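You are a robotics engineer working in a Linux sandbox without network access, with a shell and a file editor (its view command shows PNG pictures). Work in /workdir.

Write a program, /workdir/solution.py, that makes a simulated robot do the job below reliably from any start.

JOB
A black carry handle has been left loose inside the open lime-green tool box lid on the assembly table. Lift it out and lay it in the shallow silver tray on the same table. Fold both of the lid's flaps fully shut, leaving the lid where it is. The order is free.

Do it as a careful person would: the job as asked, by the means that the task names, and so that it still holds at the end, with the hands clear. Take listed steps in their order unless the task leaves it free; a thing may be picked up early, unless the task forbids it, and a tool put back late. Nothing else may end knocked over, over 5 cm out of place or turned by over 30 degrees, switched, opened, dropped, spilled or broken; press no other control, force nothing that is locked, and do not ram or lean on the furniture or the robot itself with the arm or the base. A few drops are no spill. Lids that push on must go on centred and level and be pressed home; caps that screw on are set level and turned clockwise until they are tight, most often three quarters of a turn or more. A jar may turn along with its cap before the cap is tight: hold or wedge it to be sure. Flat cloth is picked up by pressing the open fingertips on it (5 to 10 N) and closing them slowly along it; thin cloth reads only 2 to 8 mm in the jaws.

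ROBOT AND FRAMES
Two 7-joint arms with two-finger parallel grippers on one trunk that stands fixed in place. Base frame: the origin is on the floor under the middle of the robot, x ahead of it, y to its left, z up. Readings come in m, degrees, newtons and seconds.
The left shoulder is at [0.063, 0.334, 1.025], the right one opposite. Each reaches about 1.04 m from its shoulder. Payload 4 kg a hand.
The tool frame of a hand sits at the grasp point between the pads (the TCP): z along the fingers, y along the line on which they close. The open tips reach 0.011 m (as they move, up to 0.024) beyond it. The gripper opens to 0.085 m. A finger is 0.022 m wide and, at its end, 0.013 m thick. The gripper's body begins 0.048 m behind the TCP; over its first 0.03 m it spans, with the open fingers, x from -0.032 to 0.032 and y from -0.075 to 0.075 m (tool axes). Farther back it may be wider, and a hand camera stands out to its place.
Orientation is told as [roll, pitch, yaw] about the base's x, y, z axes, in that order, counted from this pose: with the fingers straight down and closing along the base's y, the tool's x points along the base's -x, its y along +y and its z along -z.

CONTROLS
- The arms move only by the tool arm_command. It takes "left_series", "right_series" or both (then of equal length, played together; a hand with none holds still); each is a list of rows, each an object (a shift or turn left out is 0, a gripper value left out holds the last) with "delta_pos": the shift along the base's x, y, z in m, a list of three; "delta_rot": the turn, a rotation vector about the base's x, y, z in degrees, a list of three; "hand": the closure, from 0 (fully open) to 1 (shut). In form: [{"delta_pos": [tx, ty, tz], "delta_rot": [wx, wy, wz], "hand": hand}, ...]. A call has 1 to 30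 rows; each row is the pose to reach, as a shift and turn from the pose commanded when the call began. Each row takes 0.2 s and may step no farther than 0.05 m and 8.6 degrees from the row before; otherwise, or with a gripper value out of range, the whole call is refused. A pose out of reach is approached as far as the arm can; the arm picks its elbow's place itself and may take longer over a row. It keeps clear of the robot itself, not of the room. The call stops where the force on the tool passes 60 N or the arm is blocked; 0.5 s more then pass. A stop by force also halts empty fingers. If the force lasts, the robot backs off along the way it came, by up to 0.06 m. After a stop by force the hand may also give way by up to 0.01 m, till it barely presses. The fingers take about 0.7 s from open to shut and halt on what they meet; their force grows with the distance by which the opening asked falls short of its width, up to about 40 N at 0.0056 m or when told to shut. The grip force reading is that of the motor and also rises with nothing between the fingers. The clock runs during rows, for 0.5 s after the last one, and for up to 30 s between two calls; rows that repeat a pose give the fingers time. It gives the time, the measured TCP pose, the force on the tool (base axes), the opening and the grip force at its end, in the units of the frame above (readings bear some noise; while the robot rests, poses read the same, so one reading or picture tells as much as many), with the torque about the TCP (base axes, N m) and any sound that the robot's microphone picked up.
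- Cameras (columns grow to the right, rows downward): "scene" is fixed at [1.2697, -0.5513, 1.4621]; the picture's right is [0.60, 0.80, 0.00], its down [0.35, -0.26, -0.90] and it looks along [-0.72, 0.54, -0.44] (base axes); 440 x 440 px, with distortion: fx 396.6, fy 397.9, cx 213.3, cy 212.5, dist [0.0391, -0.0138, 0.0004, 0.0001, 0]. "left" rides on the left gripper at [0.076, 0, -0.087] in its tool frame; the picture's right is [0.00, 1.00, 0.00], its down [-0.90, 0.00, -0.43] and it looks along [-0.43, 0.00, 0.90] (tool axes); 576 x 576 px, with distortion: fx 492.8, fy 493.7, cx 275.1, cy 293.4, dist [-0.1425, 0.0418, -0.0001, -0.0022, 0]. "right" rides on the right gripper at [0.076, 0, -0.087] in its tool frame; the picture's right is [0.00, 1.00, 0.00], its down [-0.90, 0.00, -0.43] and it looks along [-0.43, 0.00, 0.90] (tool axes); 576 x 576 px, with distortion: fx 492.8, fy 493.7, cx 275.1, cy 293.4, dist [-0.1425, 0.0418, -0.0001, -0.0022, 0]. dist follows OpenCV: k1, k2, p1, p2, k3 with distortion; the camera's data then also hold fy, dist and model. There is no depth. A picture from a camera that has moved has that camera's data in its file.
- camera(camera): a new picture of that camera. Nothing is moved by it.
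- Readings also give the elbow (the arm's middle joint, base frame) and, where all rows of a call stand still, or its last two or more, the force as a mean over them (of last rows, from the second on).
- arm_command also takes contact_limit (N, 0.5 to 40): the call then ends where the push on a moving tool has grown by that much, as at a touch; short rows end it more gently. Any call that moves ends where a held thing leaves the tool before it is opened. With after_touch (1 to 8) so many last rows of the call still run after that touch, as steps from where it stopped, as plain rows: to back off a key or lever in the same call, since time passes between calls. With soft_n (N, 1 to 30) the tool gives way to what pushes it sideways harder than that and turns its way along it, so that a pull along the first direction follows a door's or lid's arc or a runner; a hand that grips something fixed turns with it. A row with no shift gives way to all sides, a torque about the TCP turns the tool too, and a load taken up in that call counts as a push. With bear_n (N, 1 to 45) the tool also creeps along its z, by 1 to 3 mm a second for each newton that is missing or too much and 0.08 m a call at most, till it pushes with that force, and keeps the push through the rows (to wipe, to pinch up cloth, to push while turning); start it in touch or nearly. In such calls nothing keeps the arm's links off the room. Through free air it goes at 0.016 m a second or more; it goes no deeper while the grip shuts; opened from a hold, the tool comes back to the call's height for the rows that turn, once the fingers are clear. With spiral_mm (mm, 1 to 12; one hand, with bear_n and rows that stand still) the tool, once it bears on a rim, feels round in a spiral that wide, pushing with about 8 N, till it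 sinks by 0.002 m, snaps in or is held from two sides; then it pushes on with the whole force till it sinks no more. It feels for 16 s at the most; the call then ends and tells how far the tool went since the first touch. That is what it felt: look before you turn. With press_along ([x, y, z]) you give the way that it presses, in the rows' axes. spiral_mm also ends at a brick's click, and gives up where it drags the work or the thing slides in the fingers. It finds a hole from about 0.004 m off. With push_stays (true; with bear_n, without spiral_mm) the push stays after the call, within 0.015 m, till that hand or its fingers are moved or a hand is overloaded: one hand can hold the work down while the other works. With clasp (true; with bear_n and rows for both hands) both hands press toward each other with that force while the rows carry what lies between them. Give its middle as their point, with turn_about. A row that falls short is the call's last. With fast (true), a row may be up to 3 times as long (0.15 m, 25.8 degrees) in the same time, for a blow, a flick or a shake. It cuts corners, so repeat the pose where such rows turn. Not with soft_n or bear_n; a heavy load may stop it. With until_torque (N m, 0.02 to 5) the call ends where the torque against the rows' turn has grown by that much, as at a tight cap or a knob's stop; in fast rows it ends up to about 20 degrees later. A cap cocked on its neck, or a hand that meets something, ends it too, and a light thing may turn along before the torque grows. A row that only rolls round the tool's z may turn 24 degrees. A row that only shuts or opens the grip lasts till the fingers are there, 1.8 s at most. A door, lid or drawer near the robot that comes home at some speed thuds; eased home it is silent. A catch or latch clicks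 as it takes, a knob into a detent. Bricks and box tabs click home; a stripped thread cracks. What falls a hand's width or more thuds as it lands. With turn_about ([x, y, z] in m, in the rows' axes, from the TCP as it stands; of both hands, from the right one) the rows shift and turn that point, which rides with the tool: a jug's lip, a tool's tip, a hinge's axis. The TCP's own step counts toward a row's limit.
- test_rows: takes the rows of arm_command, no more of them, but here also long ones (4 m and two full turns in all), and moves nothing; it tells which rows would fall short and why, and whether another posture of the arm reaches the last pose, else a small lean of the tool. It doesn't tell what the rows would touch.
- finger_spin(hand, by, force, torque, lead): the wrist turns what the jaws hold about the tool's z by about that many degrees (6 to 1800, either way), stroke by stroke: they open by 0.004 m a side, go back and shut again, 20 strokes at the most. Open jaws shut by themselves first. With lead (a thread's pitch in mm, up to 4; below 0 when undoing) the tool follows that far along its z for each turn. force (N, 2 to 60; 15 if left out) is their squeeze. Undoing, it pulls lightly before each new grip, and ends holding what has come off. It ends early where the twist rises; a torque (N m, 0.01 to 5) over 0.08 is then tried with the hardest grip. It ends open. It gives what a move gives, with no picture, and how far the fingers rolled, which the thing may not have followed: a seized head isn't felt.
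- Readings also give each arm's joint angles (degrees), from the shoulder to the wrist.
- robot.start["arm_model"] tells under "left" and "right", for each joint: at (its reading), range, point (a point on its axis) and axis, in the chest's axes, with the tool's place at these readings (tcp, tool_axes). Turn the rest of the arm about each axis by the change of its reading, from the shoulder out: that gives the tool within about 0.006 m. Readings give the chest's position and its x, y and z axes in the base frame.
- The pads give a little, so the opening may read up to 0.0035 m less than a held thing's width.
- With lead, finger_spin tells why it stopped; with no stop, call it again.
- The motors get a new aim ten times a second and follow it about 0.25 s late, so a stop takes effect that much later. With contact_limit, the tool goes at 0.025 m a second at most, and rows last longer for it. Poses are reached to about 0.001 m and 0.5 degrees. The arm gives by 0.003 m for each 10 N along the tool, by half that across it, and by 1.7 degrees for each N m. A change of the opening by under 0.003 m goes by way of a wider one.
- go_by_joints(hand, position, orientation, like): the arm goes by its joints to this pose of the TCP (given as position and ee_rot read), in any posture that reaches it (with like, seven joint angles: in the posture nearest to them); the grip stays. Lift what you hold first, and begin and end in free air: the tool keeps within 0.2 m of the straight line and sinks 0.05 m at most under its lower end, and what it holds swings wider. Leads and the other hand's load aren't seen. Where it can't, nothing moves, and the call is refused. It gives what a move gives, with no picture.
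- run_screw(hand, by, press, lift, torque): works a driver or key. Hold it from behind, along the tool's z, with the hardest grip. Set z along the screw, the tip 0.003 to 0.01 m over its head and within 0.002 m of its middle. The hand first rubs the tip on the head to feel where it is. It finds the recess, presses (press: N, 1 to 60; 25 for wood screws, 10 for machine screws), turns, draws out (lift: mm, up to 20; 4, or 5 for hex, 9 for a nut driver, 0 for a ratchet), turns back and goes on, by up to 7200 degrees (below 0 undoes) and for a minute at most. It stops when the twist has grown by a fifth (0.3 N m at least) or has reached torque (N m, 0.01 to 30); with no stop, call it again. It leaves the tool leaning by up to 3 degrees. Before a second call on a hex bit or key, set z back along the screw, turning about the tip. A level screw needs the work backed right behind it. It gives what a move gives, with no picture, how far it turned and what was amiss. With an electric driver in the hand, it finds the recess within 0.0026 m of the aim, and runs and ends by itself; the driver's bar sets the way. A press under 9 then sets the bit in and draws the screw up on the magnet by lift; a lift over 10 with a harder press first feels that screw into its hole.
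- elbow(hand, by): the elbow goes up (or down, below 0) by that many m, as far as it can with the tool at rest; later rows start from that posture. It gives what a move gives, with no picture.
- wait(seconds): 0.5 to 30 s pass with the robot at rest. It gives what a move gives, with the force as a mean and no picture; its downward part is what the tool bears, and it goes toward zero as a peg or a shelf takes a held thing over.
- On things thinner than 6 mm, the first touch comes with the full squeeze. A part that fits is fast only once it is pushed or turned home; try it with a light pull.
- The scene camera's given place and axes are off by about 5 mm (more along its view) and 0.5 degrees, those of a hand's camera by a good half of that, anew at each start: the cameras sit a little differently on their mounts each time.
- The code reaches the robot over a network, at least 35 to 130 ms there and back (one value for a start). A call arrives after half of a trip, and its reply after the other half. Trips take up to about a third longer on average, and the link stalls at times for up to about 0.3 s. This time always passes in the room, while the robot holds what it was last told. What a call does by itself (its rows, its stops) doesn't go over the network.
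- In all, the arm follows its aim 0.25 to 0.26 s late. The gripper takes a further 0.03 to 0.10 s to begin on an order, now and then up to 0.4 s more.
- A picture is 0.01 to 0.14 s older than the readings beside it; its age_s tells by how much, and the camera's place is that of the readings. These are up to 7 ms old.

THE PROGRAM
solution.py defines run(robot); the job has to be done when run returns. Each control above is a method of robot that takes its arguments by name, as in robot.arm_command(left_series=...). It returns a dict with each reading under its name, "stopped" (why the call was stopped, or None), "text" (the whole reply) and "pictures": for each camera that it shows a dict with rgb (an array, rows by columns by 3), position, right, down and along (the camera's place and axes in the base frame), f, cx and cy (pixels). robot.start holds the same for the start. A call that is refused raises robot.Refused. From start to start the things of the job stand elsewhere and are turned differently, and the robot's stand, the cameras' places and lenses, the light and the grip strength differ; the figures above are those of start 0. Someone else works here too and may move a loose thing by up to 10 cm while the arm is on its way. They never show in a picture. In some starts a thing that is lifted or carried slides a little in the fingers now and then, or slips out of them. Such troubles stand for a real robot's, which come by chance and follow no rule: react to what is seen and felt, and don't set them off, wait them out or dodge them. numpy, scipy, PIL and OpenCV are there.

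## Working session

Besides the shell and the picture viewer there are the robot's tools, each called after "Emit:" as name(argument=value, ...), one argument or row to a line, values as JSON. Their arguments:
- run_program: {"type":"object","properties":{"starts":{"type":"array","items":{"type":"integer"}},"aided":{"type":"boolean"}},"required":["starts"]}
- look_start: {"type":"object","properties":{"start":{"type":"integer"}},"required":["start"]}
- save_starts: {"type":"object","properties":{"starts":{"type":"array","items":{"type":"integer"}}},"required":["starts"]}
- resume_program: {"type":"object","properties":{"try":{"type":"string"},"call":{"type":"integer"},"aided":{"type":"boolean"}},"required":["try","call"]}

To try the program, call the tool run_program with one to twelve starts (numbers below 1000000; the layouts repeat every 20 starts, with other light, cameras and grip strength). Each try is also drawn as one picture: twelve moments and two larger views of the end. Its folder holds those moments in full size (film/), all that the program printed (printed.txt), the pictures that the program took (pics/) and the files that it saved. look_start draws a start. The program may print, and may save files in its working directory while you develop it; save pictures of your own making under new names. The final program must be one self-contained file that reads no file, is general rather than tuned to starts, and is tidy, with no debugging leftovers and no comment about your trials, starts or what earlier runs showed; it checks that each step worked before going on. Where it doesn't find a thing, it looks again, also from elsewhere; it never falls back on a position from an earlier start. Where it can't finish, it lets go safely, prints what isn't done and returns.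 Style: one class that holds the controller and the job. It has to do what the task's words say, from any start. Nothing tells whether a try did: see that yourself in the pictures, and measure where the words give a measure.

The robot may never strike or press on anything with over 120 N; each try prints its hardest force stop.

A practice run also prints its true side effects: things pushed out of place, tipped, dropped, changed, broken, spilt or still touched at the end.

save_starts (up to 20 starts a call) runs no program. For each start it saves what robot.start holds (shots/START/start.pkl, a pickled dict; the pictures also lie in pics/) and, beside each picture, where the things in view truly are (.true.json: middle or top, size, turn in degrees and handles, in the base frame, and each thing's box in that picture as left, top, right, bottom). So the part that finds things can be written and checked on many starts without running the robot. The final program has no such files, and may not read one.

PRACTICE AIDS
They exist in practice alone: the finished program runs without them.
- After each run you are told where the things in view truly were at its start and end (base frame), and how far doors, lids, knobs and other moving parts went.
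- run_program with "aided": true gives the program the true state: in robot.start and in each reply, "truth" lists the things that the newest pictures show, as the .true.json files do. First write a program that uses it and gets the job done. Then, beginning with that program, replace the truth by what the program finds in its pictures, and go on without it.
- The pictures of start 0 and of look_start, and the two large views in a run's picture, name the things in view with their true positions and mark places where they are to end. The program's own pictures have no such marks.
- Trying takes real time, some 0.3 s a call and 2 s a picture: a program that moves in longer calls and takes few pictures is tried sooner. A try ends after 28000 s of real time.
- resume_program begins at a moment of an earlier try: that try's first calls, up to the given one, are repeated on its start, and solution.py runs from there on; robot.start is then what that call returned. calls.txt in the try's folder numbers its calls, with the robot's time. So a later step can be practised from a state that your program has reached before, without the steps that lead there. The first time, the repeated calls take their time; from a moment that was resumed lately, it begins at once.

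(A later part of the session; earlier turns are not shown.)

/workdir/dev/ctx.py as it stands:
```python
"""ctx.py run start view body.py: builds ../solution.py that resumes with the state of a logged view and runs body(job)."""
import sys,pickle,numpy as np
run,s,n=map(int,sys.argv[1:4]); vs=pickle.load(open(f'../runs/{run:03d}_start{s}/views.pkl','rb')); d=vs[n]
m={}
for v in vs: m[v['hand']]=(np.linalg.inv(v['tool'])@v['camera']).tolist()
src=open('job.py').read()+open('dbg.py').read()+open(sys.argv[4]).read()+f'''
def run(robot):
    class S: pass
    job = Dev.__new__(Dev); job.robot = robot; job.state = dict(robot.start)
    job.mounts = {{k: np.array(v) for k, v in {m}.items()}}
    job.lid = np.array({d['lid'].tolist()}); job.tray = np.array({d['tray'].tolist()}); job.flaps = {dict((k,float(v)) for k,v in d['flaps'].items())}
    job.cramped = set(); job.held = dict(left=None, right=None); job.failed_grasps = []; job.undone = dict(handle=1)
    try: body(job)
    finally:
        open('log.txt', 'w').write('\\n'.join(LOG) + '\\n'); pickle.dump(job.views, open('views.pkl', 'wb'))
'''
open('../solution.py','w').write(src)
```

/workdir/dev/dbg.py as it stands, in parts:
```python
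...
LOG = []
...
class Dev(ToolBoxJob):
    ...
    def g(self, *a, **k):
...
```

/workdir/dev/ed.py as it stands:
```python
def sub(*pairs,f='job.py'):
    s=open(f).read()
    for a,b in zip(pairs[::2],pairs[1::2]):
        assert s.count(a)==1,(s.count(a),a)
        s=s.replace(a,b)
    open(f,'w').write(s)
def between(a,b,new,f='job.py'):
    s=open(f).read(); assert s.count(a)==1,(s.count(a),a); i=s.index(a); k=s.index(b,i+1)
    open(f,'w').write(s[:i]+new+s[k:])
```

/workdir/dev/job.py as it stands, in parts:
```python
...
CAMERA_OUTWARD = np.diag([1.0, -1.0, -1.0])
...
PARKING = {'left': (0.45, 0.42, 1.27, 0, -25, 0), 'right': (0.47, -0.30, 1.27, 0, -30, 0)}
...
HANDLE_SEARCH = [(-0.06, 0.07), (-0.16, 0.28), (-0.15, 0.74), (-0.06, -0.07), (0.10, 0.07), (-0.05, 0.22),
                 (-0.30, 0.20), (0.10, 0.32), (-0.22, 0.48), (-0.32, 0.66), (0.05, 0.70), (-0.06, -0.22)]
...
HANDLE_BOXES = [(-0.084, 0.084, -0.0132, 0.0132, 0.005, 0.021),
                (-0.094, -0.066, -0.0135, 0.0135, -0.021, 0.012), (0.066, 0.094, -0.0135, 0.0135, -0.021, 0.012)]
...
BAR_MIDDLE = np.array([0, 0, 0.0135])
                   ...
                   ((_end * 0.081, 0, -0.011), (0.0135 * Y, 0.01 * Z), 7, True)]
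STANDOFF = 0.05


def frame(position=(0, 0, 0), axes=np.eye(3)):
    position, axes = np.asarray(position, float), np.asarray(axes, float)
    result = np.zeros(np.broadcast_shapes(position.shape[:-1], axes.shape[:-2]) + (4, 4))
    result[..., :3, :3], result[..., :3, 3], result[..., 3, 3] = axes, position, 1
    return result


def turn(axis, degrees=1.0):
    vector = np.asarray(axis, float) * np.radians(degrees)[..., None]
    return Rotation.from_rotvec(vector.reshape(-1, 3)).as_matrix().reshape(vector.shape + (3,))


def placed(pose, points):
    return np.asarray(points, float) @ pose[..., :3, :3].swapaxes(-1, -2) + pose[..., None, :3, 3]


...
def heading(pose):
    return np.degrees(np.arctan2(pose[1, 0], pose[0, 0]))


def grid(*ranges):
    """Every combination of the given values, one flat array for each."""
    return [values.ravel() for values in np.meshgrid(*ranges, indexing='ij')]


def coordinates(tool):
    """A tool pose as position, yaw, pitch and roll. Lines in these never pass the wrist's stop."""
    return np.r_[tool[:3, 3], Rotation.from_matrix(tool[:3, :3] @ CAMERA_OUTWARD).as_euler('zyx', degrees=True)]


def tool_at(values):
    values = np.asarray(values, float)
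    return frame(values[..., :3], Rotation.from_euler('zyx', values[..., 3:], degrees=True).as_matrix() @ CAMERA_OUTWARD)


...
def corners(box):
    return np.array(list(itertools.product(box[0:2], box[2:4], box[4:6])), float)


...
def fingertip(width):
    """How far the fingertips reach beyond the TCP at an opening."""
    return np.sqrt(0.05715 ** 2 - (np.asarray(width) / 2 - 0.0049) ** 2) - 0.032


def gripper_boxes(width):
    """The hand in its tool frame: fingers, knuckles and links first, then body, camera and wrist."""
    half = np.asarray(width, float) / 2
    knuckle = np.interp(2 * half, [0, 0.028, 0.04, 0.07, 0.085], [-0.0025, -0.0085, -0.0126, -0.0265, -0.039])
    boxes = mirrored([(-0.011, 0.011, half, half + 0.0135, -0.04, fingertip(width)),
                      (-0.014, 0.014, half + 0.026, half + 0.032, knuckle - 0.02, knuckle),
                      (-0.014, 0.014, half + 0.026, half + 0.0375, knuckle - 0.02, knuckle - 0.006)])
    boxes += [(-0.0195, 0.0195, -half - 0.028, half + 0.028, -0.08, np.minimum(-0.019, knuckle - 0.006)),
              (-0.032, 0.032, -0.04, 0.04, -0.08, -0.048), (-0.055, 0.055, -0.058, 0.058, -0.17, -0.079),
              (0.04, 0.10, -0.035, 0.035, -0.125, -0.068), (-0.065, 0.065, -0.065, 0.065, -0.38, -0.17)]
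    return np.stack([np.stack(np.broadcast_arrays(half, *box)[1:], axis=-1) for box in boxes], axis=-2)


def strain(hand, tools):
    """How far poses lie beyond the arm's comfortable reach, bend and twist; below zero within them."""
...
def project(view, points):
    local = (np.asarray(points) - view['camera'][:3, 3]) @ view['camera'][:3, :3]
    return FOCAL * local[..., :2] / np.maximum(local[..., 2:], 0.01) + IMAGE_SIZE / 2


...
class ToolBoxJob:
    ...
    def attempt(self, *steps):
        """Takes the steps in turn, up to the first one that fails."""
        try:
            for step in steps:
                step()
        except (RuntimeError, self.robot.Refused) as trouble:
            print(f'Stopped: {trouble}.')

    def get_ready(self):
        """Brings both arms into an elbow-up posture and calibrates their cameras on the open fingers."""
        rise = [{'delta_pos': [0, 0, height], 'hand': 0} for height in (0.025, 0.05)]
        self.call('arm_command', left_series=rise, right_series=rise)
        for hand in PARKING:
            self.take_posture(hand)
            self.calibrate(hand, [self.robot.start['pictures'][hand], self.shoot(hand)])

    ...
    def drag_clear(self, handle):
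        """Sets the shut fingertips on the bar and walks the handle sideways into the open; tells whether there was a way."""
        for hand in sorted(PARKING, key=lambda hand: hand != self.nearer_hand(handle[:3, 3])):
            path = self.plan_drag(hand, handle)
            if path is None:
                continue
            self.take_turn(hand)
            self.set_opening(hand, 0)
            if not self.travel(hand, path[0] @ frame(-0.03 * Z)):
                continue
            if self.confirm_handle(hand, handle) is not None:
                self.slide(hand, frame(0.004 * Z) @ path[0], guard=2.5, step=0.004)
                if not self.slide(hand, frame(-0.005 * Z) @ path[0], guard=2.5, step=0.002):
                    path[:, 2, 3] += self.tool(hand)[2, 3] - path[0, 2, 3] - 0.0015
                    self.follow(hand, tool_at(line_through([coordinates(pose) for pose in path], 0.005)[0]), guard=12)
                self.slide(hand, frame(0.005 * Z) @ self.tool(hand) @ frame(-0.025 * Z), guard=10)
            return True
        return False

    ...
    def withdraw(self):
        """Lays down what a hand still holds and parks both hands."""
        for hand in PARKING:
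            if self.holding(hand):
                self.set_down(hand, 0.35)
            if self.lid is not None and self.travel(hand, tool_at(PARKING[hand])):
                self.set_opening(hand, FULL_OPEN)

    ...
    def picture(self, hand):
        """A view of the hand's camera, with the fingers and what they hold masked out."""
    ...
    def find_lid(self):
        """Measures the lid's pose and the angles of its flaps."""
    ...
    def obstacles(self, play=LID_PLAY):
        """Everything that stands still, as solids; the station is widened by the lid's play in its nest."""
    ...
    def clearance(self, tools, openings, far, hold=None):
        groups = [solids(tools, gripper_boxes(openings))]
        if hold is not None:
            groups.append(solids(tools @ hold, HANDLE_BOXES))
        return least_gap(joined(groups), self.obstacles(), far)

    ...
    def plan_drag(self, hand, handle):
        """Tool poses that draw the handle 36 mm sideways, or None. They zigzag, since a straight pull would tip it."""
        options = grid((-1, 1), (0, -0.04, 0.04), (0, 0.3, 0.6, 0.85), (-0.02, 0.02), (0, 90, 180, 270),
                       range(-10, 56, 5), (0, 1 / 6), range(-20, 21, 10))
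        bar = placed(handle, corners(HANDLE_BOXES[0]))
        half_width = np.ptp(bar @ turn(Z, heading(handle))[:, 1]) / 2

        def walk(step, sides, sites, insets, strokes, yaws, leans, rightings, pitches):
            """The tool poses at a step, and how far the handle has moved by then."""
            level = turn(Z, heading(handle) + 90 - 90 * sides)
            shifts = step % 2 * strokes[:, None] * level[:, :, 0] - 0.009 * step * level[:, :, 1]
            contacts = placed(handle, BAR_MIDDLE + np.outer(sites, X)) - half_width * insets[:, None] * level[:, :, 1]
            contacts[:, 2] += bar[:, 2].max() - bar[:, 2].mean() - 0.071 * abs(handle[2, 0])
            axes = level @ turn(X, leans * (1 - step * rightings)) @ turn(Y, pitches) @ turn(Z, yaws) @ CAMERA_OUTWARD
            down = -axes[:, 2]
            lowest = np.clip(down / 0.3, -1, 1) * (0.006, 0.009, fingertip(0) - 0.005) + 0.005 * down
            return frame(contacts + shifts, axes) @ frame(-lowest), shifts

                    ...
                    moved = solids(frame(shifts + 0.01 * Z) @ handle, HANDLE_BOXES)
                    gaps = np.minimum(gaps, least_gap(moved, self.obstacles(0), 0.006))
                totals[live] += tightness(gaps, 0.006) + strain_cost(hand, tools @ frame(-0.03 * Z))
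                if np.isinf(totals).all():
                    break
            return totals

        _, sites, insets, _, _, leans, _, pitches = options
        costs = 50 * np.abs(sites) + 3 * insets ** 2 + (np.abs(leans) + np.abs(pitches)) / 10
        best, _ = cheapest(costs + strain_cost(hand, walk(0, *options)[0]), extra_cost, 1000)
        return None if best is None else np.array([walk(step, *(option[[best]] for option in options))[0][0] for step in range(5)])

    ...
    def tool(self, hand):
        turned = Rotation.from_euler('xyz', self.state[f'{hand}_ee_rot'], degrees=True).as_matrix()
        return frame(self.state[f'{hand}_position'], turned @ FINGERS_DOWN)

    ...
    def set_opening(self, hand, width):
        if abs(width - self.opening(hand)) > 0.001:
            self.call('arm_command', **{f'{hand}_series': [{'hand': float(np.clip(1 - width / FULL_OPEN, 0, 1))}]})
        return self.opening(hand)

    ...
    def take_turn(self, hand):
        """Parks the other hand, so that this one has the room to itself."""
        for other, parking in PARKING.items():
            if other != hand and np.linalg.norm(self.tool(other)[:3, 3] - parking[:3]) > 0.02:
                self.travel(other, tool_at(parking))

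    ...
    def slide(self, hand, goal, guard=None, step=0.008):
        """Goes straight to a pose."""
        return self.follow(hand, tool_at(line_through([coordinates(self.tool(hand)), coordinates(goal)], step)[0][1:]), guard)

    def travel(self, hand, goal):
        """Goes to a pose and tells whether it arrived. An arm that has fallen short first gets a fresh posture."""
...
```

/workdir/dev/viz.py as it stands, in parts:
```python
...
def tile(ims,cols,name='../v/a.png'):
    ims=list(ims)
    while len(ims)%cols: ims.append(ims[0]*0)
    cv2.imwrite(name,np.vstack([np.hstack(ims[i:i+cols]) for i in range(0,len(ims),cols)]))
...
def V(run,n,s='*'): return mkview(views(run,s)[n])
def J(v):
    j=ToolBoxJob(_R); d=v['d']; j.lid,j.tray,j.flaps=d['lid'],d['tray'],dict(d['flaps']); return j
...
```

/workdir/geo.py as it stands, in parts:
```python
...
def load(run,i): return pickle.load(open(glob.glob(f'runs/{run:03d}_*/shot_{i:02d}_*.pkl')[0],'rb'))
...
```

View /workdir/v/a.png

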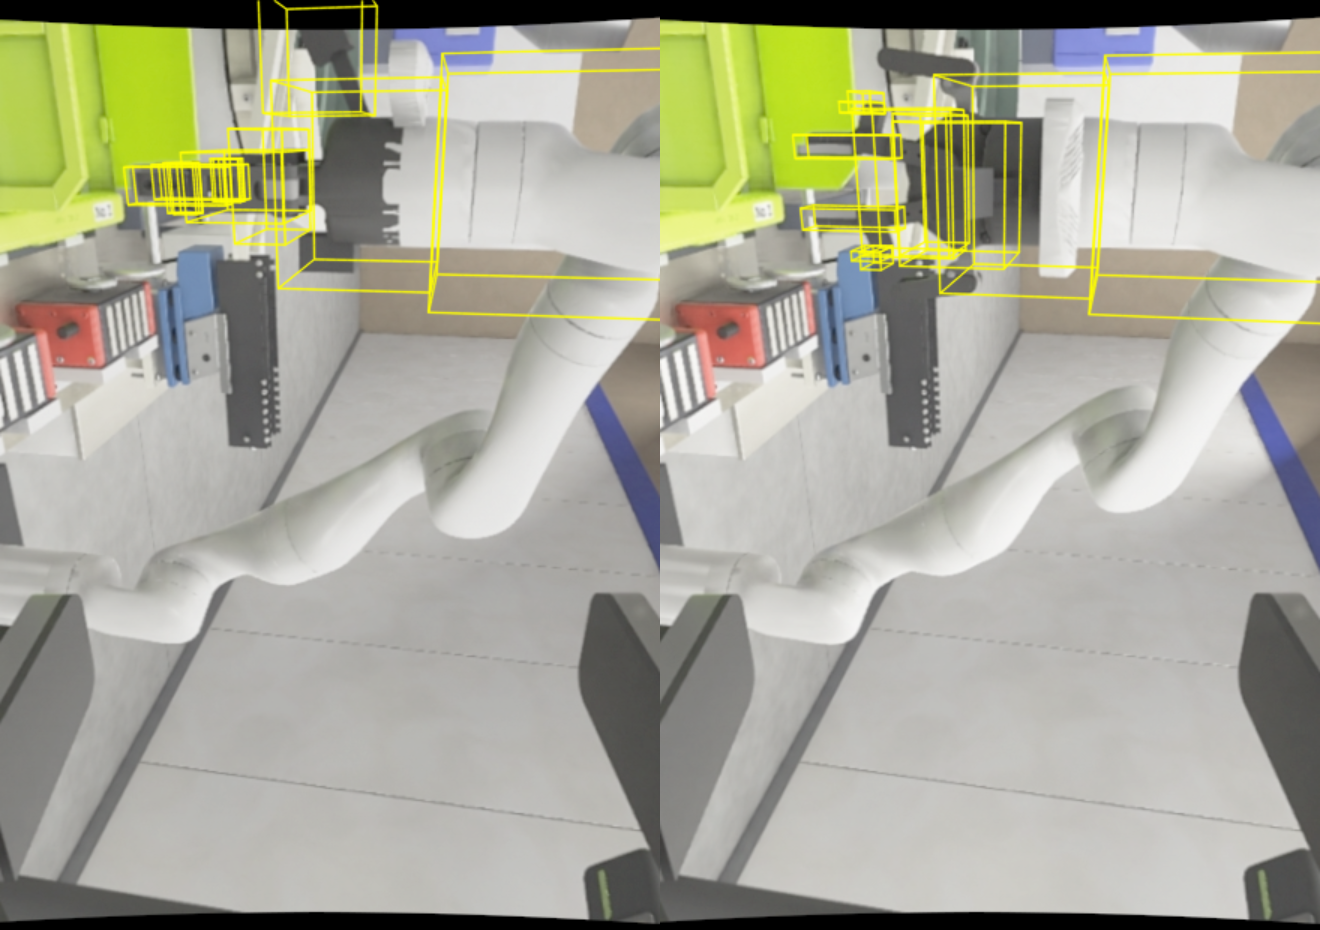

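```bash
cd /workdir/dev; cat job.py dbg.py > ../solution.py; cat >> ../solution.py <<'EOF'
def run(robot):
    j=Dev(robot); j.get_ready()
    j.slide('left',tool_at((0.56,0.30,1.36,0,0,-84)),step=0.03)
    out=[]
    for yaw in (0,90,-90):
        j.slide('right',tool_at((0.45,-0.12,1.14,yaw,0,0)),step=0.03); j.set_opening('right',0.03)
        j.picture('left'); out.append(j.tool('right'))
    pickle.dump(j.views,open('views.pkl','wb')); pickle.dump(out,open('tools.pkl','wb'))
EOF
```

```text
(no output)
```

Emit:
run_program(
  starts=[1],
  aided=true,
)

```text
start 1: the program ran to its end; ended at 37 s after 14 calls; force stops 0; side effects: none; picture: runs/037_start1/film.png
truly, at the start (base frame, m): carry handle middle [0.632, -0.205, 0.97], turned -90.0 degrees; weighing tray top [0.474, 0.46, 0.854], turned 24.0 degrees; left flap of lid number one middle [0.695, -0.155, 1.03], turned to 91.0 degrees (shut 0.0, open 98.0); right flap of lid number one middle [0.695, -0.403, 1.03], turned to 88.0 degrees (shut 0.0, open 98.0); left closing rod middle [0.548, -0.118, 0.981], turned to -0.0 degrees (shut 0.0, open 80.0); right closing rod middle [0.548, -0.443, 0.981], turned to -0.0 degrees (shut 0.0, open 80.0); tool box lid number one middle [0.694, -0.279, 0.967], turned -90.0 degrees; right press ram middle [0.678, 0.214, 0.948], slid to 0.0 (shut 0.0, open 0.05)
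truly, at the end (base frame, m): carry handle middle [0.632, -0.205, 0.97], turned -90.0 degrees; weighing tray top [0.474, 0.46, 0.854], turned 24.0 degrees; left flap of lid number one middle [0.695, -0.155, 1.03], turned to 91.0 degrees (shut 0.0, open 98.0); right flap of lid number one middle [0.695, -0.403, 1.03], turned to 88.0 degrees (shut 0.0, open 98.0); left closing rod middle [0.548, -0.118, 0.981], turned to -0.0 degrees (shut 0.0, open 80.0); tool box lid number one middle [0.694, -0.279, 0.967], turned -90.0 degrees; right closing rod middle [0.548, -0.443, 0.981], turned to -0.0 degrees (shut 0.0, open 80.0); right press ram middle [0.678, 0.214, 0.948], slid to 0.0 (shut 0.0, open 0.05)
truly, parts that move: left flap of lid number one turns from 0 (shut) to 98 (open) degrees: 91 at the start, 91 to 91 on the way, 91 at the end; right flap of lid number one turns from 0 (shut) to 98 (open) degrees: 88 at the start, 88 to 88 on the way, 88 at the end; left closing rod turns from 0 (shut) to 80 (open) degrees: -0 at the start, -0 to -0 on the way, -0 at the end; right closing rod turns from 0 (shut) to 80 (open) degrees: -0 at the start, -0 to -0 on the way, -0 at the end; right press ram slides from 0 (shut) to 50 (open) mm: 0 at the start, 0 to 0 on the way, 0 at the end
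```

```bash
cd /workdir/dev; cat > t38.py <<'EOF'
from viz import *
T=pickle.load(open('../runs/037_start1/tools.pkl','rb')); ims=[]
for n in range(3):
    v=V(37,n); im=np.uint8(255*(v['rgb'][...,::-1]/255)**0.7)
    a,z=np.meshgrid(np.arange(-0.12,0.14,0.0005),np.arange(-0.40,0.04,0.0005))
    pts=np.dstack([a,0*a,z] if n==0 else [0*a,a,z]); px=np.float32(project(v,placed(T[n],pts.reshape(-1,3)))).reshape(*a.shape,2)
    o=cv2.remap(im,px[...,0],px[...,1],cv2.INTER_CUBIC)
    for x in np.arange(-0.1,0.13,0.02):
        for zz in np.arange(-0.38,0.03,0.02): cv2.circle(o,(round((x+0.12)*2000),round((zz+0.4)*2000)),2 if abs(x)<1e-6 or round(zz*100)%10==0 else 1,(0,0,255),-1)
    ims.append(o); print(placed(np.linalg.inv(T[n]),[v['camera'][:3,3]]))
tile(ims,3)
EOF
python3 t38.py
```

```text
[[ 0.18330243 -0.5092288  -0.23122649]]
[[ 0.51012675  0.18837061 -0.23229104]]
[[-0.50936083 -0.18627025 -0.23162672]]
```

View /workdir/v/a.png

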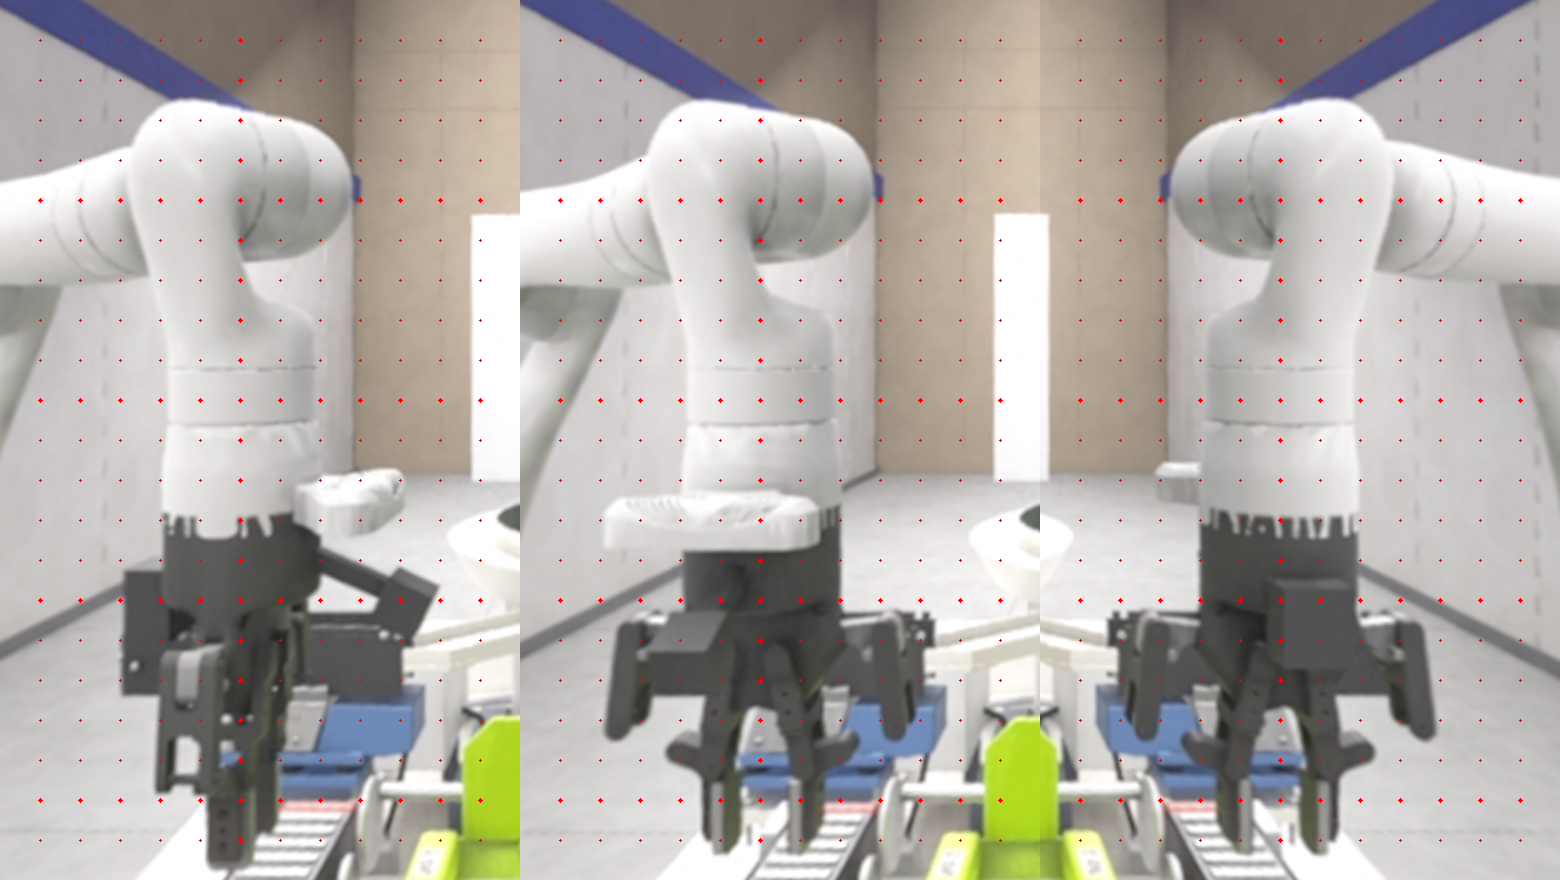

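```bash
cd /workdir/dev; cat job.py dbg.py > ../solution.py; cat >> ../solution.py <<'EOF'
def run(robot):
    j=Dev(robot); j.get_ready(); j.find_lid(); j.take_turn('left'); L=j.lid; h='left'
    j.travel(h,L@tool_at((-0.17,0.29,1.05,0,0,0)))
    def probe(z,yaw,o,x=-0.17):
        j.set_opening(h,o); j.slide(h,L@tool_at((x,0.29,z,yaw,0,0)),step=0.02)
        j.slide(h,L@tool_at((x,0.395,z,yaw,0,0)),guard=2,step=0.004)
        p=np.linalg.inv(L)@j.tool(h); F=j.state['left_ft_force']
        print(f'yaw {yaw} o {o} tool z {z-0.995:.3f}..{z-1.03:.3f}: {0.406-p[1,3]:.4f} F {F[1]}')
        j.slide(h,L@tool_at((x,0.29,z,yaw,0,0)),step=0.02)
    for o in (0.0,0.03,0.085):
        for z in (1.035,1.015,0.995,0.98,0.965,0.95,0.93)+((0.905,0.88) if o==0 else ()): probe(z,0,o)
    for yaw in (90,-90):
        j.set_opening(h,0); j.slide(h,L@tool_at((-0.15,0.295,1.08,0,0,0)),step=0.02); j.slide(h,L@tool_at((-0.15,0.295,1.08,yaw,0,0)),step=0.02)
        for z in (1.035,0.995,0.97,0.955,0.935,0.90,0.88): probe(z,yaw,0,-0.15)
    j.slide(h,L@tool_at((-0.15,0.295,1.1,yaw,0,0)),step=0.02)
EOF
```

```text
(no output)
```

Emit:
run_program(
  starts=[1],
  aided=true,
)

```text
start 1: the program ran to its end; ended at 313 s after 133 calls; force stops 0; side effects: none; picture: runs/038_start1/film.png
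truly, at the start (base frame, m): carry handle middle [0.632, -0.205, 0.97], turned -90.0 degrees; weighing tray top [0.474, 0.46, 0.854], turned 24.0 degrees; left flap of lid number one middle [0.695, -0.155, 1.03], turned to 91.0 degrees (shut 0.0, open 98.0); right flap of lid number one middle [0.695, -0.403, 1.03], turned to 88.0 degrees (shut 0.0, open 98.0); left closing rod middle [0.548, -0.118, 0.981], turned to -0.0 degrees (shut 0.0, open 80.0); right closing rod middle [0.548, -0.443, 0.981], turned to -0.0 degrees (shut 0.0, open 80.0); tool box lid number one middle [0.694, -0.279, 0.967], turned -90.0 degrees; right press ram middle [0.678, 0.214, 0.948], slid to 0.0 (shut 0.0, open 0.05)
truly, at the end (base frame, m): carry handle middle [0.632, -0.205, 0.97], turned -90.0 degrees; weighing tray top [0.474, 0.46, 0.854], turned 24.0 degrees; left flap of lid number one middle [0.695, -0.155, 1.03], turned to 91.0 degrees (shut 0.0, open 98.0); right flap of lid number one middle [0.695, -0.403, 1.03], turned to 88.0 degrees (shut 0.0, open 98.0); left closing rod middle [0.548, -0.118, 0.981], turned to -0.0 degrees (shut 0.0, open 80.0); right press ram middle [0.678, 0.214, 0.948], slid to 0.0 (shut 0.0, open 0.05); right closing rod middle [0.548, -0.443, 0.981], turned to -0.0 degrees (shut 0.0, open 80.0); tool box lid number one middle [0.694, -0.279, 0.967], turned -90.0 degrees
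truly, parts that move: left flap of lid number one turns from 0 (shut) to 98 (open) degrees: 91 at the start, 91 to 91 on the way, 91 at the end; right flap of lid number one turns from 0 (shut) to 98 (open) degrees: 88 at the start, 88 to 88 on the way, 88 at the end; left closing rod turns from 0 (shut) to 80 (open) degrees: -0 at the start, -0 to -0 on the way, -0 at the end; right closing rod turns from 0 (shut) to 80 (open) degrees: -0 at the start, -0 to -0 on the way, -0 at the end; right press ram slides from 0 (shut) to 50 (open) mm: 0 at the start, 0 to 0 on the way, 0 at the end
yaw 0 o 0.0 tool z 0.040..0.005: 0.0124 F 0.2
yaw 0 o 0.0 tool z 0.020..-0.015: 0.0344 F -1.1
yaw 0 o 0.0 tool z 0.000..-0.035: 0.0367 F 0.5
yaw 0 o 0.0 tool z -0.015..-0.050: 0.0382 F -0.3
yaw 0 o 0.0 tool z -0.030..-0.065: 0.0402 F -0.5
yaw 0 o 0.0 tool z -0.045..-0.080: 0.0400 F 0.1
yaw 0 o 0.0 tool z -0.065..-0.100: 0.0470 F -0.9
yaw 0 o 0.0 tool z -0.090..-0.125: 0.0570 F -0.8
yaw 0 o 0.0 tool z -0.115..-0.150: 0.0574 F -1.1
yaw 0 o 0.03 tool z 0.040..0.005: 0.0286 F -1.0
yaw 0 o 0.03 tool z 0.020..-0.015: 0.0518 F -0.9
yaw 0 o 0.03 tool z 0.000..-0.035: 0.0518 F -0.7
yaw 0 o 0.03 tool z -0.015..-0.050: 0.0510 F -0.5
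yaw 0 o 0.03 tool z -0.030..-0.065: 0.0484 F 0.5
yaw 0 o 0.03 tool z -0.045..-0.080: 0.0460 F -0.6
yaw 0 o 0.03 tool z -0.065..-0.100: 0.0469 F -0.2
yaw 0 o 0.085 tool z 0.040..0.005: 0.0538 F -1.2
yaw 0 o 0.085 tool z 0.020..-0.015: 0.0565 F -0.3
yaw 0 o 0.085 tool z 0.000..-0.035: 0.0752 F 0.5
yaw 0 o 0.085 tool z -0.015..-0.050: 0.0789 F -1.2
yaw 0 o 0.085 tool z -0.030..-0.065: 0.0788 F -0.9
yaw 0 o 0.085 tool z -0.045..-0.080: 0.0731 F -0.3
yaw 0 o 0.085 tool z -0.065..-0.100: 0.0577 F 0.4
yaw 90 o 0 tool z 0.040..0.005: 0.0113 F -0.1
yaw 90 o 0 tool z 0.000..-0.035: 0.0188 F -1.0
yaw 90 o 0 tool z -0.025..-0.060: 0.0189 F -1.4
yaw 90 o 0 tool z -0.040..-0.075: 0.0187 F -1.0
yaw 90 o 0 tool z -0.060..-0.095: 0.0910 F 0.1
yaw 90 o 0 tool z -0.095..-0.130: 0.0960 F -0.8
yaw 90 o 0 tool z -0.115..-0.150: 0.0791 F -1.0
yaw -90 o 0 tool z 0.040..0.005: 0.0110 F -0.4
yaw -90 o 0 tool z 0.000..-0.035: 0.0188 F 0.1
yaw -90 o 0 tool z -0.025..-0.060: 0.0187 F -0.2
yaw -90 o 0 tool z -0.040..-0.075: 0.0194 F -0.1
yaw -90 o 0 tool z -0.060..-0.095: 0.0520 F -0.7
yaw -90 o 0 tool z -0.095..-0.130: 0.0518 F 0.2
yaw -90 o 0 tool z -0.115..-0.150: 0.0439 F 0.9
```

```bash
cd /workdir/dev; cat > e.py <<'EOF'
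from ed import *
sub("""        options = grid((-1, 1), (0, -0.04, 0.04), (0, 0.3, 0.6, 0.85), (-0.02, 0.02), (0, 90, 180, 270),
                       range(-10, 56, 5), (0, 1 / 6), range(-20, 21, 10))
        bar = placed(handle, corners(HANDLE_BOXES[0]))
        half_width = np.ptp(bar @ turn(Z, heading(handle))[:, 1]) / 2
""","""        spots = DRAG_SITES if abs(handle[2, 1]) > 0.9 else DRAG_SITES[:3]
        options = grid((-1, 1), range(len(spots)), (0, 0.3, 0.6, 0.85), (-0.02, 0.02), (0, 90, 180, 270),
                       range(-10, 56, 5), (0, 1 / 6), range(-20, 21, 10))
        half_height, half_width = np.abs(handle[2, 1:3]) @ [(0.0132, 0.0075), (0.0075, 0.0132)]
""",
"""placed(handle, BAR_MIDDLE + np.outer(sites, X)) - half_width * insets[:, None] * level[:, :, 1]
            contacts[:, 2] += bar[:, 2].max() - bar[:, 2].mean() - 0.071 * abs(handle[2, 0])
""","""placed(handle, spots[sites]) + half_height * Z - half_width * insets[:, None] * level[:, :, 1]
""",
"50 * np.abs(sites) + 3","50 * np.abs(spots[sites, 0]) + 3",
"STANDOFF = 0.05\n","# Places to drag it by; the legs serve only while it lies on its side.\nDRAG_SITES = np.array([(x, 0, 0.0135) for x in (0, -0.04, 0.04)] + [(x, 0, -0.011) for x in (-0.081, 0.081)])\nSTANDOFF = 0.05\n",
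"(0.04, 0.10, -0.035, 0.035, -0.125, -0.068), (-0.065","(0.04, 0.10, -0.035, 0.035, -0.125, -0.068), (0.04, 0.07, -0.048, 0.048, -0.165, -0.125),\n              (-0.065",
"Sets the shut fingertips on the bar and walks the handle sideways","Sets the shut fingertips on the handle and walks it sideways")
EOF
python3 e.py; cat > t37.py <<'EOF'
from viz import *
import time
def P(j,p): return j.lid@frame(p[:3],Rotation.from_euler('xyz',p[3:],degrees=True).as_matrix())
for p in ((-0.1237,0.436,0.8636,-90.2,0,11.5),(-0.1237,0.42,0.8636,90,0,11.5),(-0.1237,0.45,0.8636,-90.2,0,0),(-0.1237,0.43,0.871,0,0,0),(-0.1237,0.42,0.871,180,0,0)):
  for n in (19,25):
    v=V(35,n,13); j=J(v); H=P(j,p)
    for hand in PARKING:
        t=time.time(); r=j.plan_drag(hand,H); print(p,n,hand,'%.0fs'%(time.time()-t), None if r is None else ([np.round(coordinates(np.linalg.inv(j.lid)@q),3).tolist() for q in r[[0]]], j.clearance(r,0.,0.02).round(4)))
EOF
python3 t37.py
```

```text
(-0.1237, 0.436, 0.8636, -90.2, 0, 11.5) 19 left 6s None
(-0.1237, 0.436, 0.8636, -90.2, 0, 11.5) 19 right 3s None
(-0.1237, 0.436, 0.8636, -90.2, 0, 11.5) 25 left 6s None
(-0.1237, 0.436, 0.8636, -90.2, 0, 11.5) 25 right 3s None
(-0.1237, 0.42, 0.8636, 90, 0, 11.5) 19 left 4s ([[-0.117, 0.395, 0.904, -79.751, -13.974, 33.006]], array([0.0047, 0.0026, 0.02  , 0.0132, 0.0198]))
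(-0.1237, 0.42, 0.8636, 90, 0, 11.5) 19 right 1s ([[-0.118, 0.398, 0.902, -80.585, -3.299, 36.095]], array([0.0045, 0.0091, 0.0194, 0.0159, 0.0056]))
(-0.1237, 0.42, 0.8636, 90, 0, 11.5) 25 left 5s ([[-0.117, 0.395, 0.904, -79.751, -13.974, 33.006]], array([0.0047, 0.0026, 0.02  , 0.0132, 0.0198]))
(-0.1237, 0.42, 0.8636, 90, 0, 11.5) 25 right 1s ([[-0.118, 0.398, 0.902, -80.585, -3.299, 36.095]], array([0.0045, 0.0091, 0.0194, 0.02  , 0.0123]))
(-0.1237, 0.45, 0.8636, -90.2, 0, 0) 19 left 6s None
(-0.1237, 0.45, 0.8636, -90.2, 0, 0) 19 right 3s None
(-0.1237, 0.45, 0.8636, -90.2, 0, 0) 25 left 6s None
(-0.1237, 0.45, 0.8636, -90.2, 0, 0) 25 right 3s ([[-0.043, 0.422, 0.901, -90.0, -20.0, 45.0]], array([0.0002, 0.0066, 0.0101, 0.0149, 0.0085]))
(-0.1237, 0.43, 0.871, 0, 0, 0) 19 left 3s None
(-0.1237, 0.43, 0.871, 0, 0, 0) 19 right 1s ([[-0.124, 0.411, 0.916, -90.0, 0.0, 40.0]], array([0.0037, 0.0093, 0.0162, 0.0196, 0.0147]))
(-0.1237, 0.43, 0.871, 0, 0, 0) 25 left 3s None
(-0.1237, 0.43, 0.871, 0, 0, 0) 25 right 1s ([[-0.124, 0.416, 0.915, -90.0, -0.0, 45.0]], array([0.0068, 0.0139, 0.02  , 0.02  , 0.0146]))
(-0.1237, 0.42, 0.871, 180, 0, 0) 19 left 4s ([[-0.083, 0.405, 0.891, -90.0, -20.0, 35.0]], array([0.0057, 0.0109, 0.0119, 0.0066, 0.0119]))
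(-0.1237, 0.42, 0.871, 180, 0, 0) 19 right 1s ([[-0.124, 0.406, 0.89, -90.0, 0.0, 35.0]], array([0.0057, 0.013 , 0.013 , 0.013 , 0.013 ]))
(-0.1237, 0.42, 0.871, 180, 0, 0) 25 left 3s ([[-0.083, 0.405, 0.891, -90.0, -20.0, 35.0]], array([0.0057, 0.0109, 0.0119, 0.0066, 0.0119]))
(-0.1237, 0.42, 0.871, 180, 0, 0) 25 right 1s ([[-0.124, 0.412, 0.889, -90.0, 0.0, 40.0]], array([0.0086, 0.013 , 0.013 , 0.013 , 0.0112]))
```

```bash
cd /workdir/dev; cat > t39.py <<'EOF'
from viz import *
v=V(35,25,13); j=J(v); L=j.lid; ob=j.obstacles()
H=L@frame((-0.1237,0.436,0.8636),Rotation.from_euler('xyz',(-90.2,0,11.5),degrees=True).as_matrix())
yaw,lean,pitch=grid(range(0,360,15),range(0,61,5),range(-40,41,5))
for s in DRAG_SITES:
    axes=turn(X,lean)@turn(Y,pitch)@turn(Z,yaw)@CAMERA_OUTWARD; down=-axes[:,2]
    lowest = np.clip(down / 0.3, -1, 1) * (0.006, 0.009, fingertip(0) - 0.005) + 0.005 * down
    c=placed(H,[s])[0]+0.0132*Z; T=frame(c,axes)@frame(-lowest); g=j.clearance(T,0.,0.02)
    for h in PARKING:
        ok=strain(h,T)<0; b=np.argmax(g-~ok); print(placed(np.linalg.inv(L),[c]).round(3),h,g[b].round(4),yaw[b],lean[b],pitch[b],(ok&(g>0.002)).sum())
EOF
python3 t39.py
```

```text
[[-0.126  0.449  0.877]] left -0.0021 270 50 -5 0
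[[-0.126  0.449  0.877]] right -0.002 270 50 20 0
[[-0.166  0.441  0.877]] left -0.0059 270 45 0 0
[[-0.166  0.441  0.877]] right 0.0031 270 50 25 6
[[-0.087  0.457  0.877]] left -0.0024 270 55 -15 0
[[-0.087  0.457  0.877]] right 0.0 270 55 0 0
[[-0.201  0.409  0.877]] left -0.0105 315 45 0 0
[[-0.201  0.409  0.877]] right 0.0109 0 45 25 18
[[-0.042  0.441  0.877]] left 0.0029 270 50 -20 2
[[-0.042  0.441  0.877]] right 0.0029 270 50 0 6
```

```bash
cd /workdir/dev; sed -i 's/range(-10, 56, 5), (0, 1 \/ 6), range(-20, 21, 10))/range(-10, 56, 5), (0, 1 \/ 6), range(-36, 37, 9))/' job.py; sed -i 's/^for p in (.*/for p in ((-0.1237,0.436,0.8636,-90.2,0,11.5),(-0.1237,0.45,0.8636,-90.2,0,0)):/' t37.py; python3 t37.py; cat b3.py; grep -n camera ../runs/035_start13/calls.txt | tail -14 | tr '\n' ' '
```

```text
(-0.1237, 0.436, 0.8636, -90.2, 0, 11.5) 19 left 7s None
(-0.1237, 0.436, 0.8636, -90.2, 0, 11.5) 19 right 5s ([[-0.198, 0.394, 0.902, -80.288, 25.131, 36.416]], array([0.0006, 0.0049, 0.0042, 0.0107, 0.0003]))
(-0.1237, 0.436, 0.8636, -90.2, 0, 11.5) 25 left 7s None
(-0.1237, 0.436, 0.8636, -90.2, 0, 11.5) 25 right 5s ([[-0.198, 0.394, 0.902, -80.288, 25.131, 36.416]], array([0.0006, 0.0049, 0.0042, 0.0179, 0.0076]))
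(-0.1237, 0.45, 0.8636, -90.2, 0, 0) 19 left 8s None
(-0.1237, 0.45, 0.8636, -90.2, 0, 0) 19 right 4s None
(-0.1237, 0.45, 0.8636, -90.2, 0, 0) 25 left 8s ([[-0.044, 0.421, 0.902, -90.0, -27.0, 45.0]], array([0.0002, 0.0066, 0.0104, 0.0029, 0.0085]))
(-0.1237, 0.45, 0.8636, -90.2, 0, 0) 25 right 4s ([[-0.043, 0.422, 0.901, -90.0, -18.0, 45.0]], array([0.0002, 0.0066, 0.0075, 0.0149, 0.0074]))
def body(j):
    j.find_lid(); j.move_handle()
60:60 140.7 s camera 63:63 144.4 s camera 69:69 156.7 s camera 71:71 163.1 s camera 76:76 181.4 s camera 78:78 183.9 s camera 92:92 221.5 s camera 94:94 223.8 s camera 109:109 267.2 s camera 111:111 272.4 s camera 116:116 293.2 s camera 118:118 295.6 s camera 125:125 310.2 s camera 127:127 312.5 s camera 
```

```bash
cd /workdir/dev; cat > b7.py <<'EOF'
def body(j):
    HANDLE_SEARCH[0]=(-0.14,0.38); j.lid_is_empty=False; j.undone={'handle':1,1:1,-1:1}
    j.attempt(j.move_handle); j.withdraw()
EOF
python3 ctx.py 35 13 20 b7.py
```

```text
(no output)
```

Emit:
resume_program(
  try="035_start13",
  call=71,
  aided=true,
)

```text
start 13: the program ran to its end; ended at 459 s after 98 calls; force stops 0; side effects: none; picture: runs/039_start13/film.png
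truly, at the start (base frame, m): carry handle middle [0.69, -0.255, 0.97], turned -90.0 degrees; left flap of lid number one middle [0.753, -0.205, 1.03], turned to 91.0 degrees (shut 0.0, open 98.0); right flap of lid number one middle [0.753, -0.453, 1.03], turned to 88.0 degrees (shut 0.0, open 98.0); left closing rod middle [0.598, -0.168, 0.981], turned to -0.0 degrees (shut 0.0, open 80.0); right closing rod middle [0.598, -0.493, 0.981], turned to -0.0 degrees (shut 0.0, open 80.0); right press ram middle [0.728, 0.164, 0.948], slid to 0.0 (shut 0.0, open 0.05)
truly, at the end (base frame, m): carry handle middle [0.558, 0.512, 0.875], turned -128.0 degrees; weighing tray top [0.559, 0.51, 0.854], turned 141.0 degrees; left flap of lid number one middle [0.753, -0.2, 1.03], turned to 97.3 degrees (shut 0.0, open 98.0); right flap of lid number one middle [0.753, -0.453, 1.03], turned to 87.9 degrees (shut 0.0, open 98.0); left closing rod middle [0.598, -0.168, 0.981], turned to -0.0 degrees (shut 0.0, open 80.0); right closing rod middle [0.598, -0.493, 0.981], turned to -0.0 degrees (shut 0.0, open 80.0); tool box lid number one middle [0.752, -0.329, 0.967], turned -90.0 degrees; weighing tray middle [0.559, 0.51, 0.858], turned 141.0 degrees
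truly, parts that move: left flap of lid number one turns from 0 (shut) to 98 (open) degrees: 91 at the start, 91 to 97.3 on the way, 97.3 at the end; right flap of lid number one turns from 0 (shut) to 98 (open) degrees: 88 at the start, 87.9 to 88 on the way, 87.9 at the end; left closing rod turns from 0 (shut) to 80 (open) degrees: -0 at the start, -0 to -0 on the way, -0 at the end; right closing rod turns from 0 (shut) to 80 (open) degrees: -0 at the start, -0 to -0 on the way, -0 at the end; right press ram slides from 0 (shut) to 50 (open) mm: 0 at the start, 0 to 0 on the way, 0 at the end; left press ram slides from 0 (shut) to 50 (open) mm: 0 at the start, 0 to 0 on the way, 0 at the end
```

```bash
cd /workdir; ./lg 039 13 | cut -c1-215
```

```text
#13 v6 fit_any_way_up -> (P[-0.492,0.5781,0.8635,-90.0,0.0,90.1],0.334) 
#15 v7 fit_any_way_up -> (P[-0.528,0.6529,0.8206,-150.6,1.2,90.7],0.326) 
#21 v10 fit_any_way_up -> (P[-0.0398,0.1506,0.966,0.0,0,3.7],0.255) 
#29 v14 fit_any_way_up -> (P[-0.5161,0.6598,0.8635,90.0,0.0,90.1],0.378) 
#31 v15 fit_any_way_up -> (P[-0.5519,0.6916,0.783,33.1,4.9,92.8],0.282) 
#41 v19 find_handle -> P[-0.0713,0.0929,0.9701,-179.9,-0.2,1.9] q=0.64 TRUE [-0.0722,0.0933,0.97] yaw 92.0 tilt 180 [64s]
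#41 v19 plan_transfer -> {hand=right grasp=T[0.005,0.092,0.991,-83,-15,19] o=0.052 w=0.028 grip_cost=8.232 place=T[-0.084,0.325,0.893,-85,-15,9] to_tray=False cost=25.937} 
   #46 t=298.3 right stop=F T[0.003,0.09,0.998,-83,-15,19] F=[-0.1,0.3,0.1]
#48 v21 pick -> False 
#53 v23 find_lid [ 0.7529 -0.3303] 0.17 (97.314,87.878) TRUE [ 0.752 -0.33 ] 97.1 88.0
#57 v25 find_handle -> P[-0.07,0.0936,0.9703,-179.8,0,1.9] q=0.72 TRUE [-0.0717,0.0935,0.97] yaw 92.0 tilt 180
#57 v25 plan_transfer -> {hand=right grasp=T[-0.147,0.088,0.999,-88,0,8] o=0.035 w=0.026 grip_cost=8.576 place=T[-0.113,0.292,0.902,90,0,2] to_tray=False cost=26.693} 
   #67 t=353.1 right stop=the held thing left th ['heard: thud'] T[-0.185,0.22,1.16,38,-22,4] F=[-0.2,-0.9,-0.1]
#67 v27 travel(right,T[-0.113,0.292,0.932,90,0,2]) -> False 
#67 v27 deliver -> [0.537,-0.045,0.87] 
#72 v29 find_handle -> P[-0.1706,0.3698,0.871,180.0,0.0,88.8] q=0.84 TRUE [-0.1708,0.3698,0.871] yaw 179.0 tilt 180
#72 v29 plan_transfer -> {hand=left grasp=T[-0.172,0.289,0.898,89,0,0] o=0.051 w=0.027 grip_cost=7.125 place=T[-0.127,0.79,0.902,141,0,0] to_tray=True cost=7.310}  [10s]
way_out 4
   #86 t=428.3 left stop=F T[-0.126,0.791,0.902,142,0,0] F=[0.9,0.7,1.7]
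#88 v32 deliver -> [0.56,0.511,0.874] 
#93 v34 find_handle -> P[-0.1913,0.8428,0.8751,179.9,0,142.1] q=0.70 TRUE [-0.1924,0.8429,0.875] yaw -128.0 tilt 180
#95 v35 find_tray P[-0.1904,0.8419,0.854,0.0,0.0,140.8] TRUE [-0.1914,0.8409,0.858] yaw 141.0 tilt 0
```

```bash
cd /workdir/dev; ../lg 035 105 | cut -c1-150 | head -8; cat > b8.py <<'EOF'
def body(j):
    j.lid_is_empty=False; j.undone={'handle':1,1:1,-1:1}; h='right'; L=j.lid
    j.take_turn(h); j.set_opening(h,0)
    tip=lambda x,y,z,lean: L@frame((x,y,z),turn(X,lean)@turn(Z,-90.)@CAMERA_OUTWARD)@frame(-fingertip(0)*Z)
    P=[tip(-0.155,0.285,0.872,5.),tip(-0.15,0.33,0.87,18.),tip(-0.13,0.38,0.868,32.),tip(-0.13,0.425,0.868,43.)]
    LOG.append(str(j.clearance(np.array(P),0.,0.03)))
    j.travel(h,P[0])
    for p in P[1:]: j.slide(h,p,guard=10)
    j.slide(h,j.tool(h)@frame(-0.04*Z),guard=10)
    HANDLE_SEARCH[0]=(-0.14,0.40)
    j.attempt(j.move_handle); j.withdraw()
EOF
python3 ctx.py 35 105 10 b8.py; grep -n camera ../runs/035_start105/calls.txt | sed -n 10,15p | tr '\n' ' '
```

```text
24:24 56.8 s camera 27:27 60.6 s camera 37:37 88.8 s camera 39:39 94.6 s camera 42:42 104.8 s camera 45:45 108.3 s camera grep: runs/035_start105/log.txt: No such file or directory
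```

Emit:
resume_program(
  try="035_start105",
  call=39,
  aided=true,
)

```text
start 105: the program ran to its end; ended at 285 s after 64 calls; force stops 0; side effects: none; picture: runs/040_start105/film.png
truly, at the start (base frame, m): carry handle middle [0.69, -0.205, 0.97], turned -90.0 degrees; left flap of lid number one middle [0.753, -0.155, 1.03], turned to 91.0 degrees (shut 0.0, open 98.0); right flap of lid number one middle [0.753, -0.403, 1.03], turned to 88.0 degrees (shut 0.0, open 98.0); left closing rod middle [0.598, -0.118, 0.981], turned to -0.0 degrees (shut 0.0, open 80.0); right press ram middle [0.728, 0.214, 0.948], slid to 0.0 (shut 0.0, open 0.05)
truly, at the end (base frame, m): carry handle middle [0.567, 0.141, 0.871], turned -61.0 degrees; left flap of lid number one middle [0.754, -0.2, 0.986], turned to -0.0 degrees (shut 0.0, open 98.0); right flap of lid number one middle [0.754, -0.359, 0.986], turned to -0.0 degrees (shut 0.0, open 98.0); right closing rod middle [0.598, -0.443, 0.981], turned to -0.0 degrees (shut 0.0, open 80.0); left closing rod middle [0.598, -0.118, 0.981], turned to -0.0 degrees (shut 0.0, open 80.0); tool box lid number one middle [0.752, -0.279, 0.967], turned -90.0 degrees
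truly, parts that move: left flap of lid number one turns from 0 (shut) to 98 (open) degrees: 91 at the start, -0 to 91.1 on the way, -0 at the end; right flap of lid number one turns from 0 (shut) to 98 (open) degrees: 88 at the start, -0 to 88 on the way, -0 at the end; left closing rod turns from 0 (shut) to 80 (open) degrees: -0 at the start, -0 to -0 on the way, -0 at the end; right press ram slides from 0 (shut) to 50 (open) mm: 0 at the start, 0 to 0 on the way, 0 at the end; right closing rod turns from 0 (shut) to 80 (open) degrees: -0 at the start, -0 to -0 on the way, -0 at the end; left press ram slides from 0 (shut) to 50 (open) mm: 0 at the start, 0 to 0 on the way, 0 at the end
Stopped: there is no room to grip the handle.
```

```bash
cd /workdir; ./lg 040 105 | cut -c1-215
```

```text
[-0.01136215  0.00356048  0.01217089  0.00764261]
   #4 t=107.8 right stop=F T[-0.152,0.284,0.903,-90,0,4] F=[-1.5,3.2,0.6]
#4 v0 travel(right,T[-0.155,0.283,0.897,-90,0,5]) -> False 
#17 v2 fit_any_way_up -> (P[-0.2455,0.3863,0.871,0,0,29.4],0.253) 
#23 v5 find_handle -> P[-0.1855,0.4196,0.871,0.0,0,29.1] q=0.73 TRUE [-0.1846,0.4199,0.871] yaw -61.0 tilt 0 [16s]
#23 v5 plan_transfer 
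#23 v5 drag_clear -> False 
#29 v7 find_lid [ 0.7509 -0.2792] 0.04 (90.845,87.956) TRUE [ 0.752 -0.28 ] 91.1 88.0
#45 v9 find_lid [ 0.7513 -0.2776] 0.01 (0.000,88.467) TRUE [ 0.752 -0.279] -0.0 88.0
#61 v11 find_handle -> P[-0.1853,0.4184,0.8711,0.0,0.0,29.4] q=0.70 TRUE [-0.1842,0.4186,0.871] yaw -61.0 tilt 0
#61 v11 plan_transfer 
#61 v11 drag_clear -> False 
```

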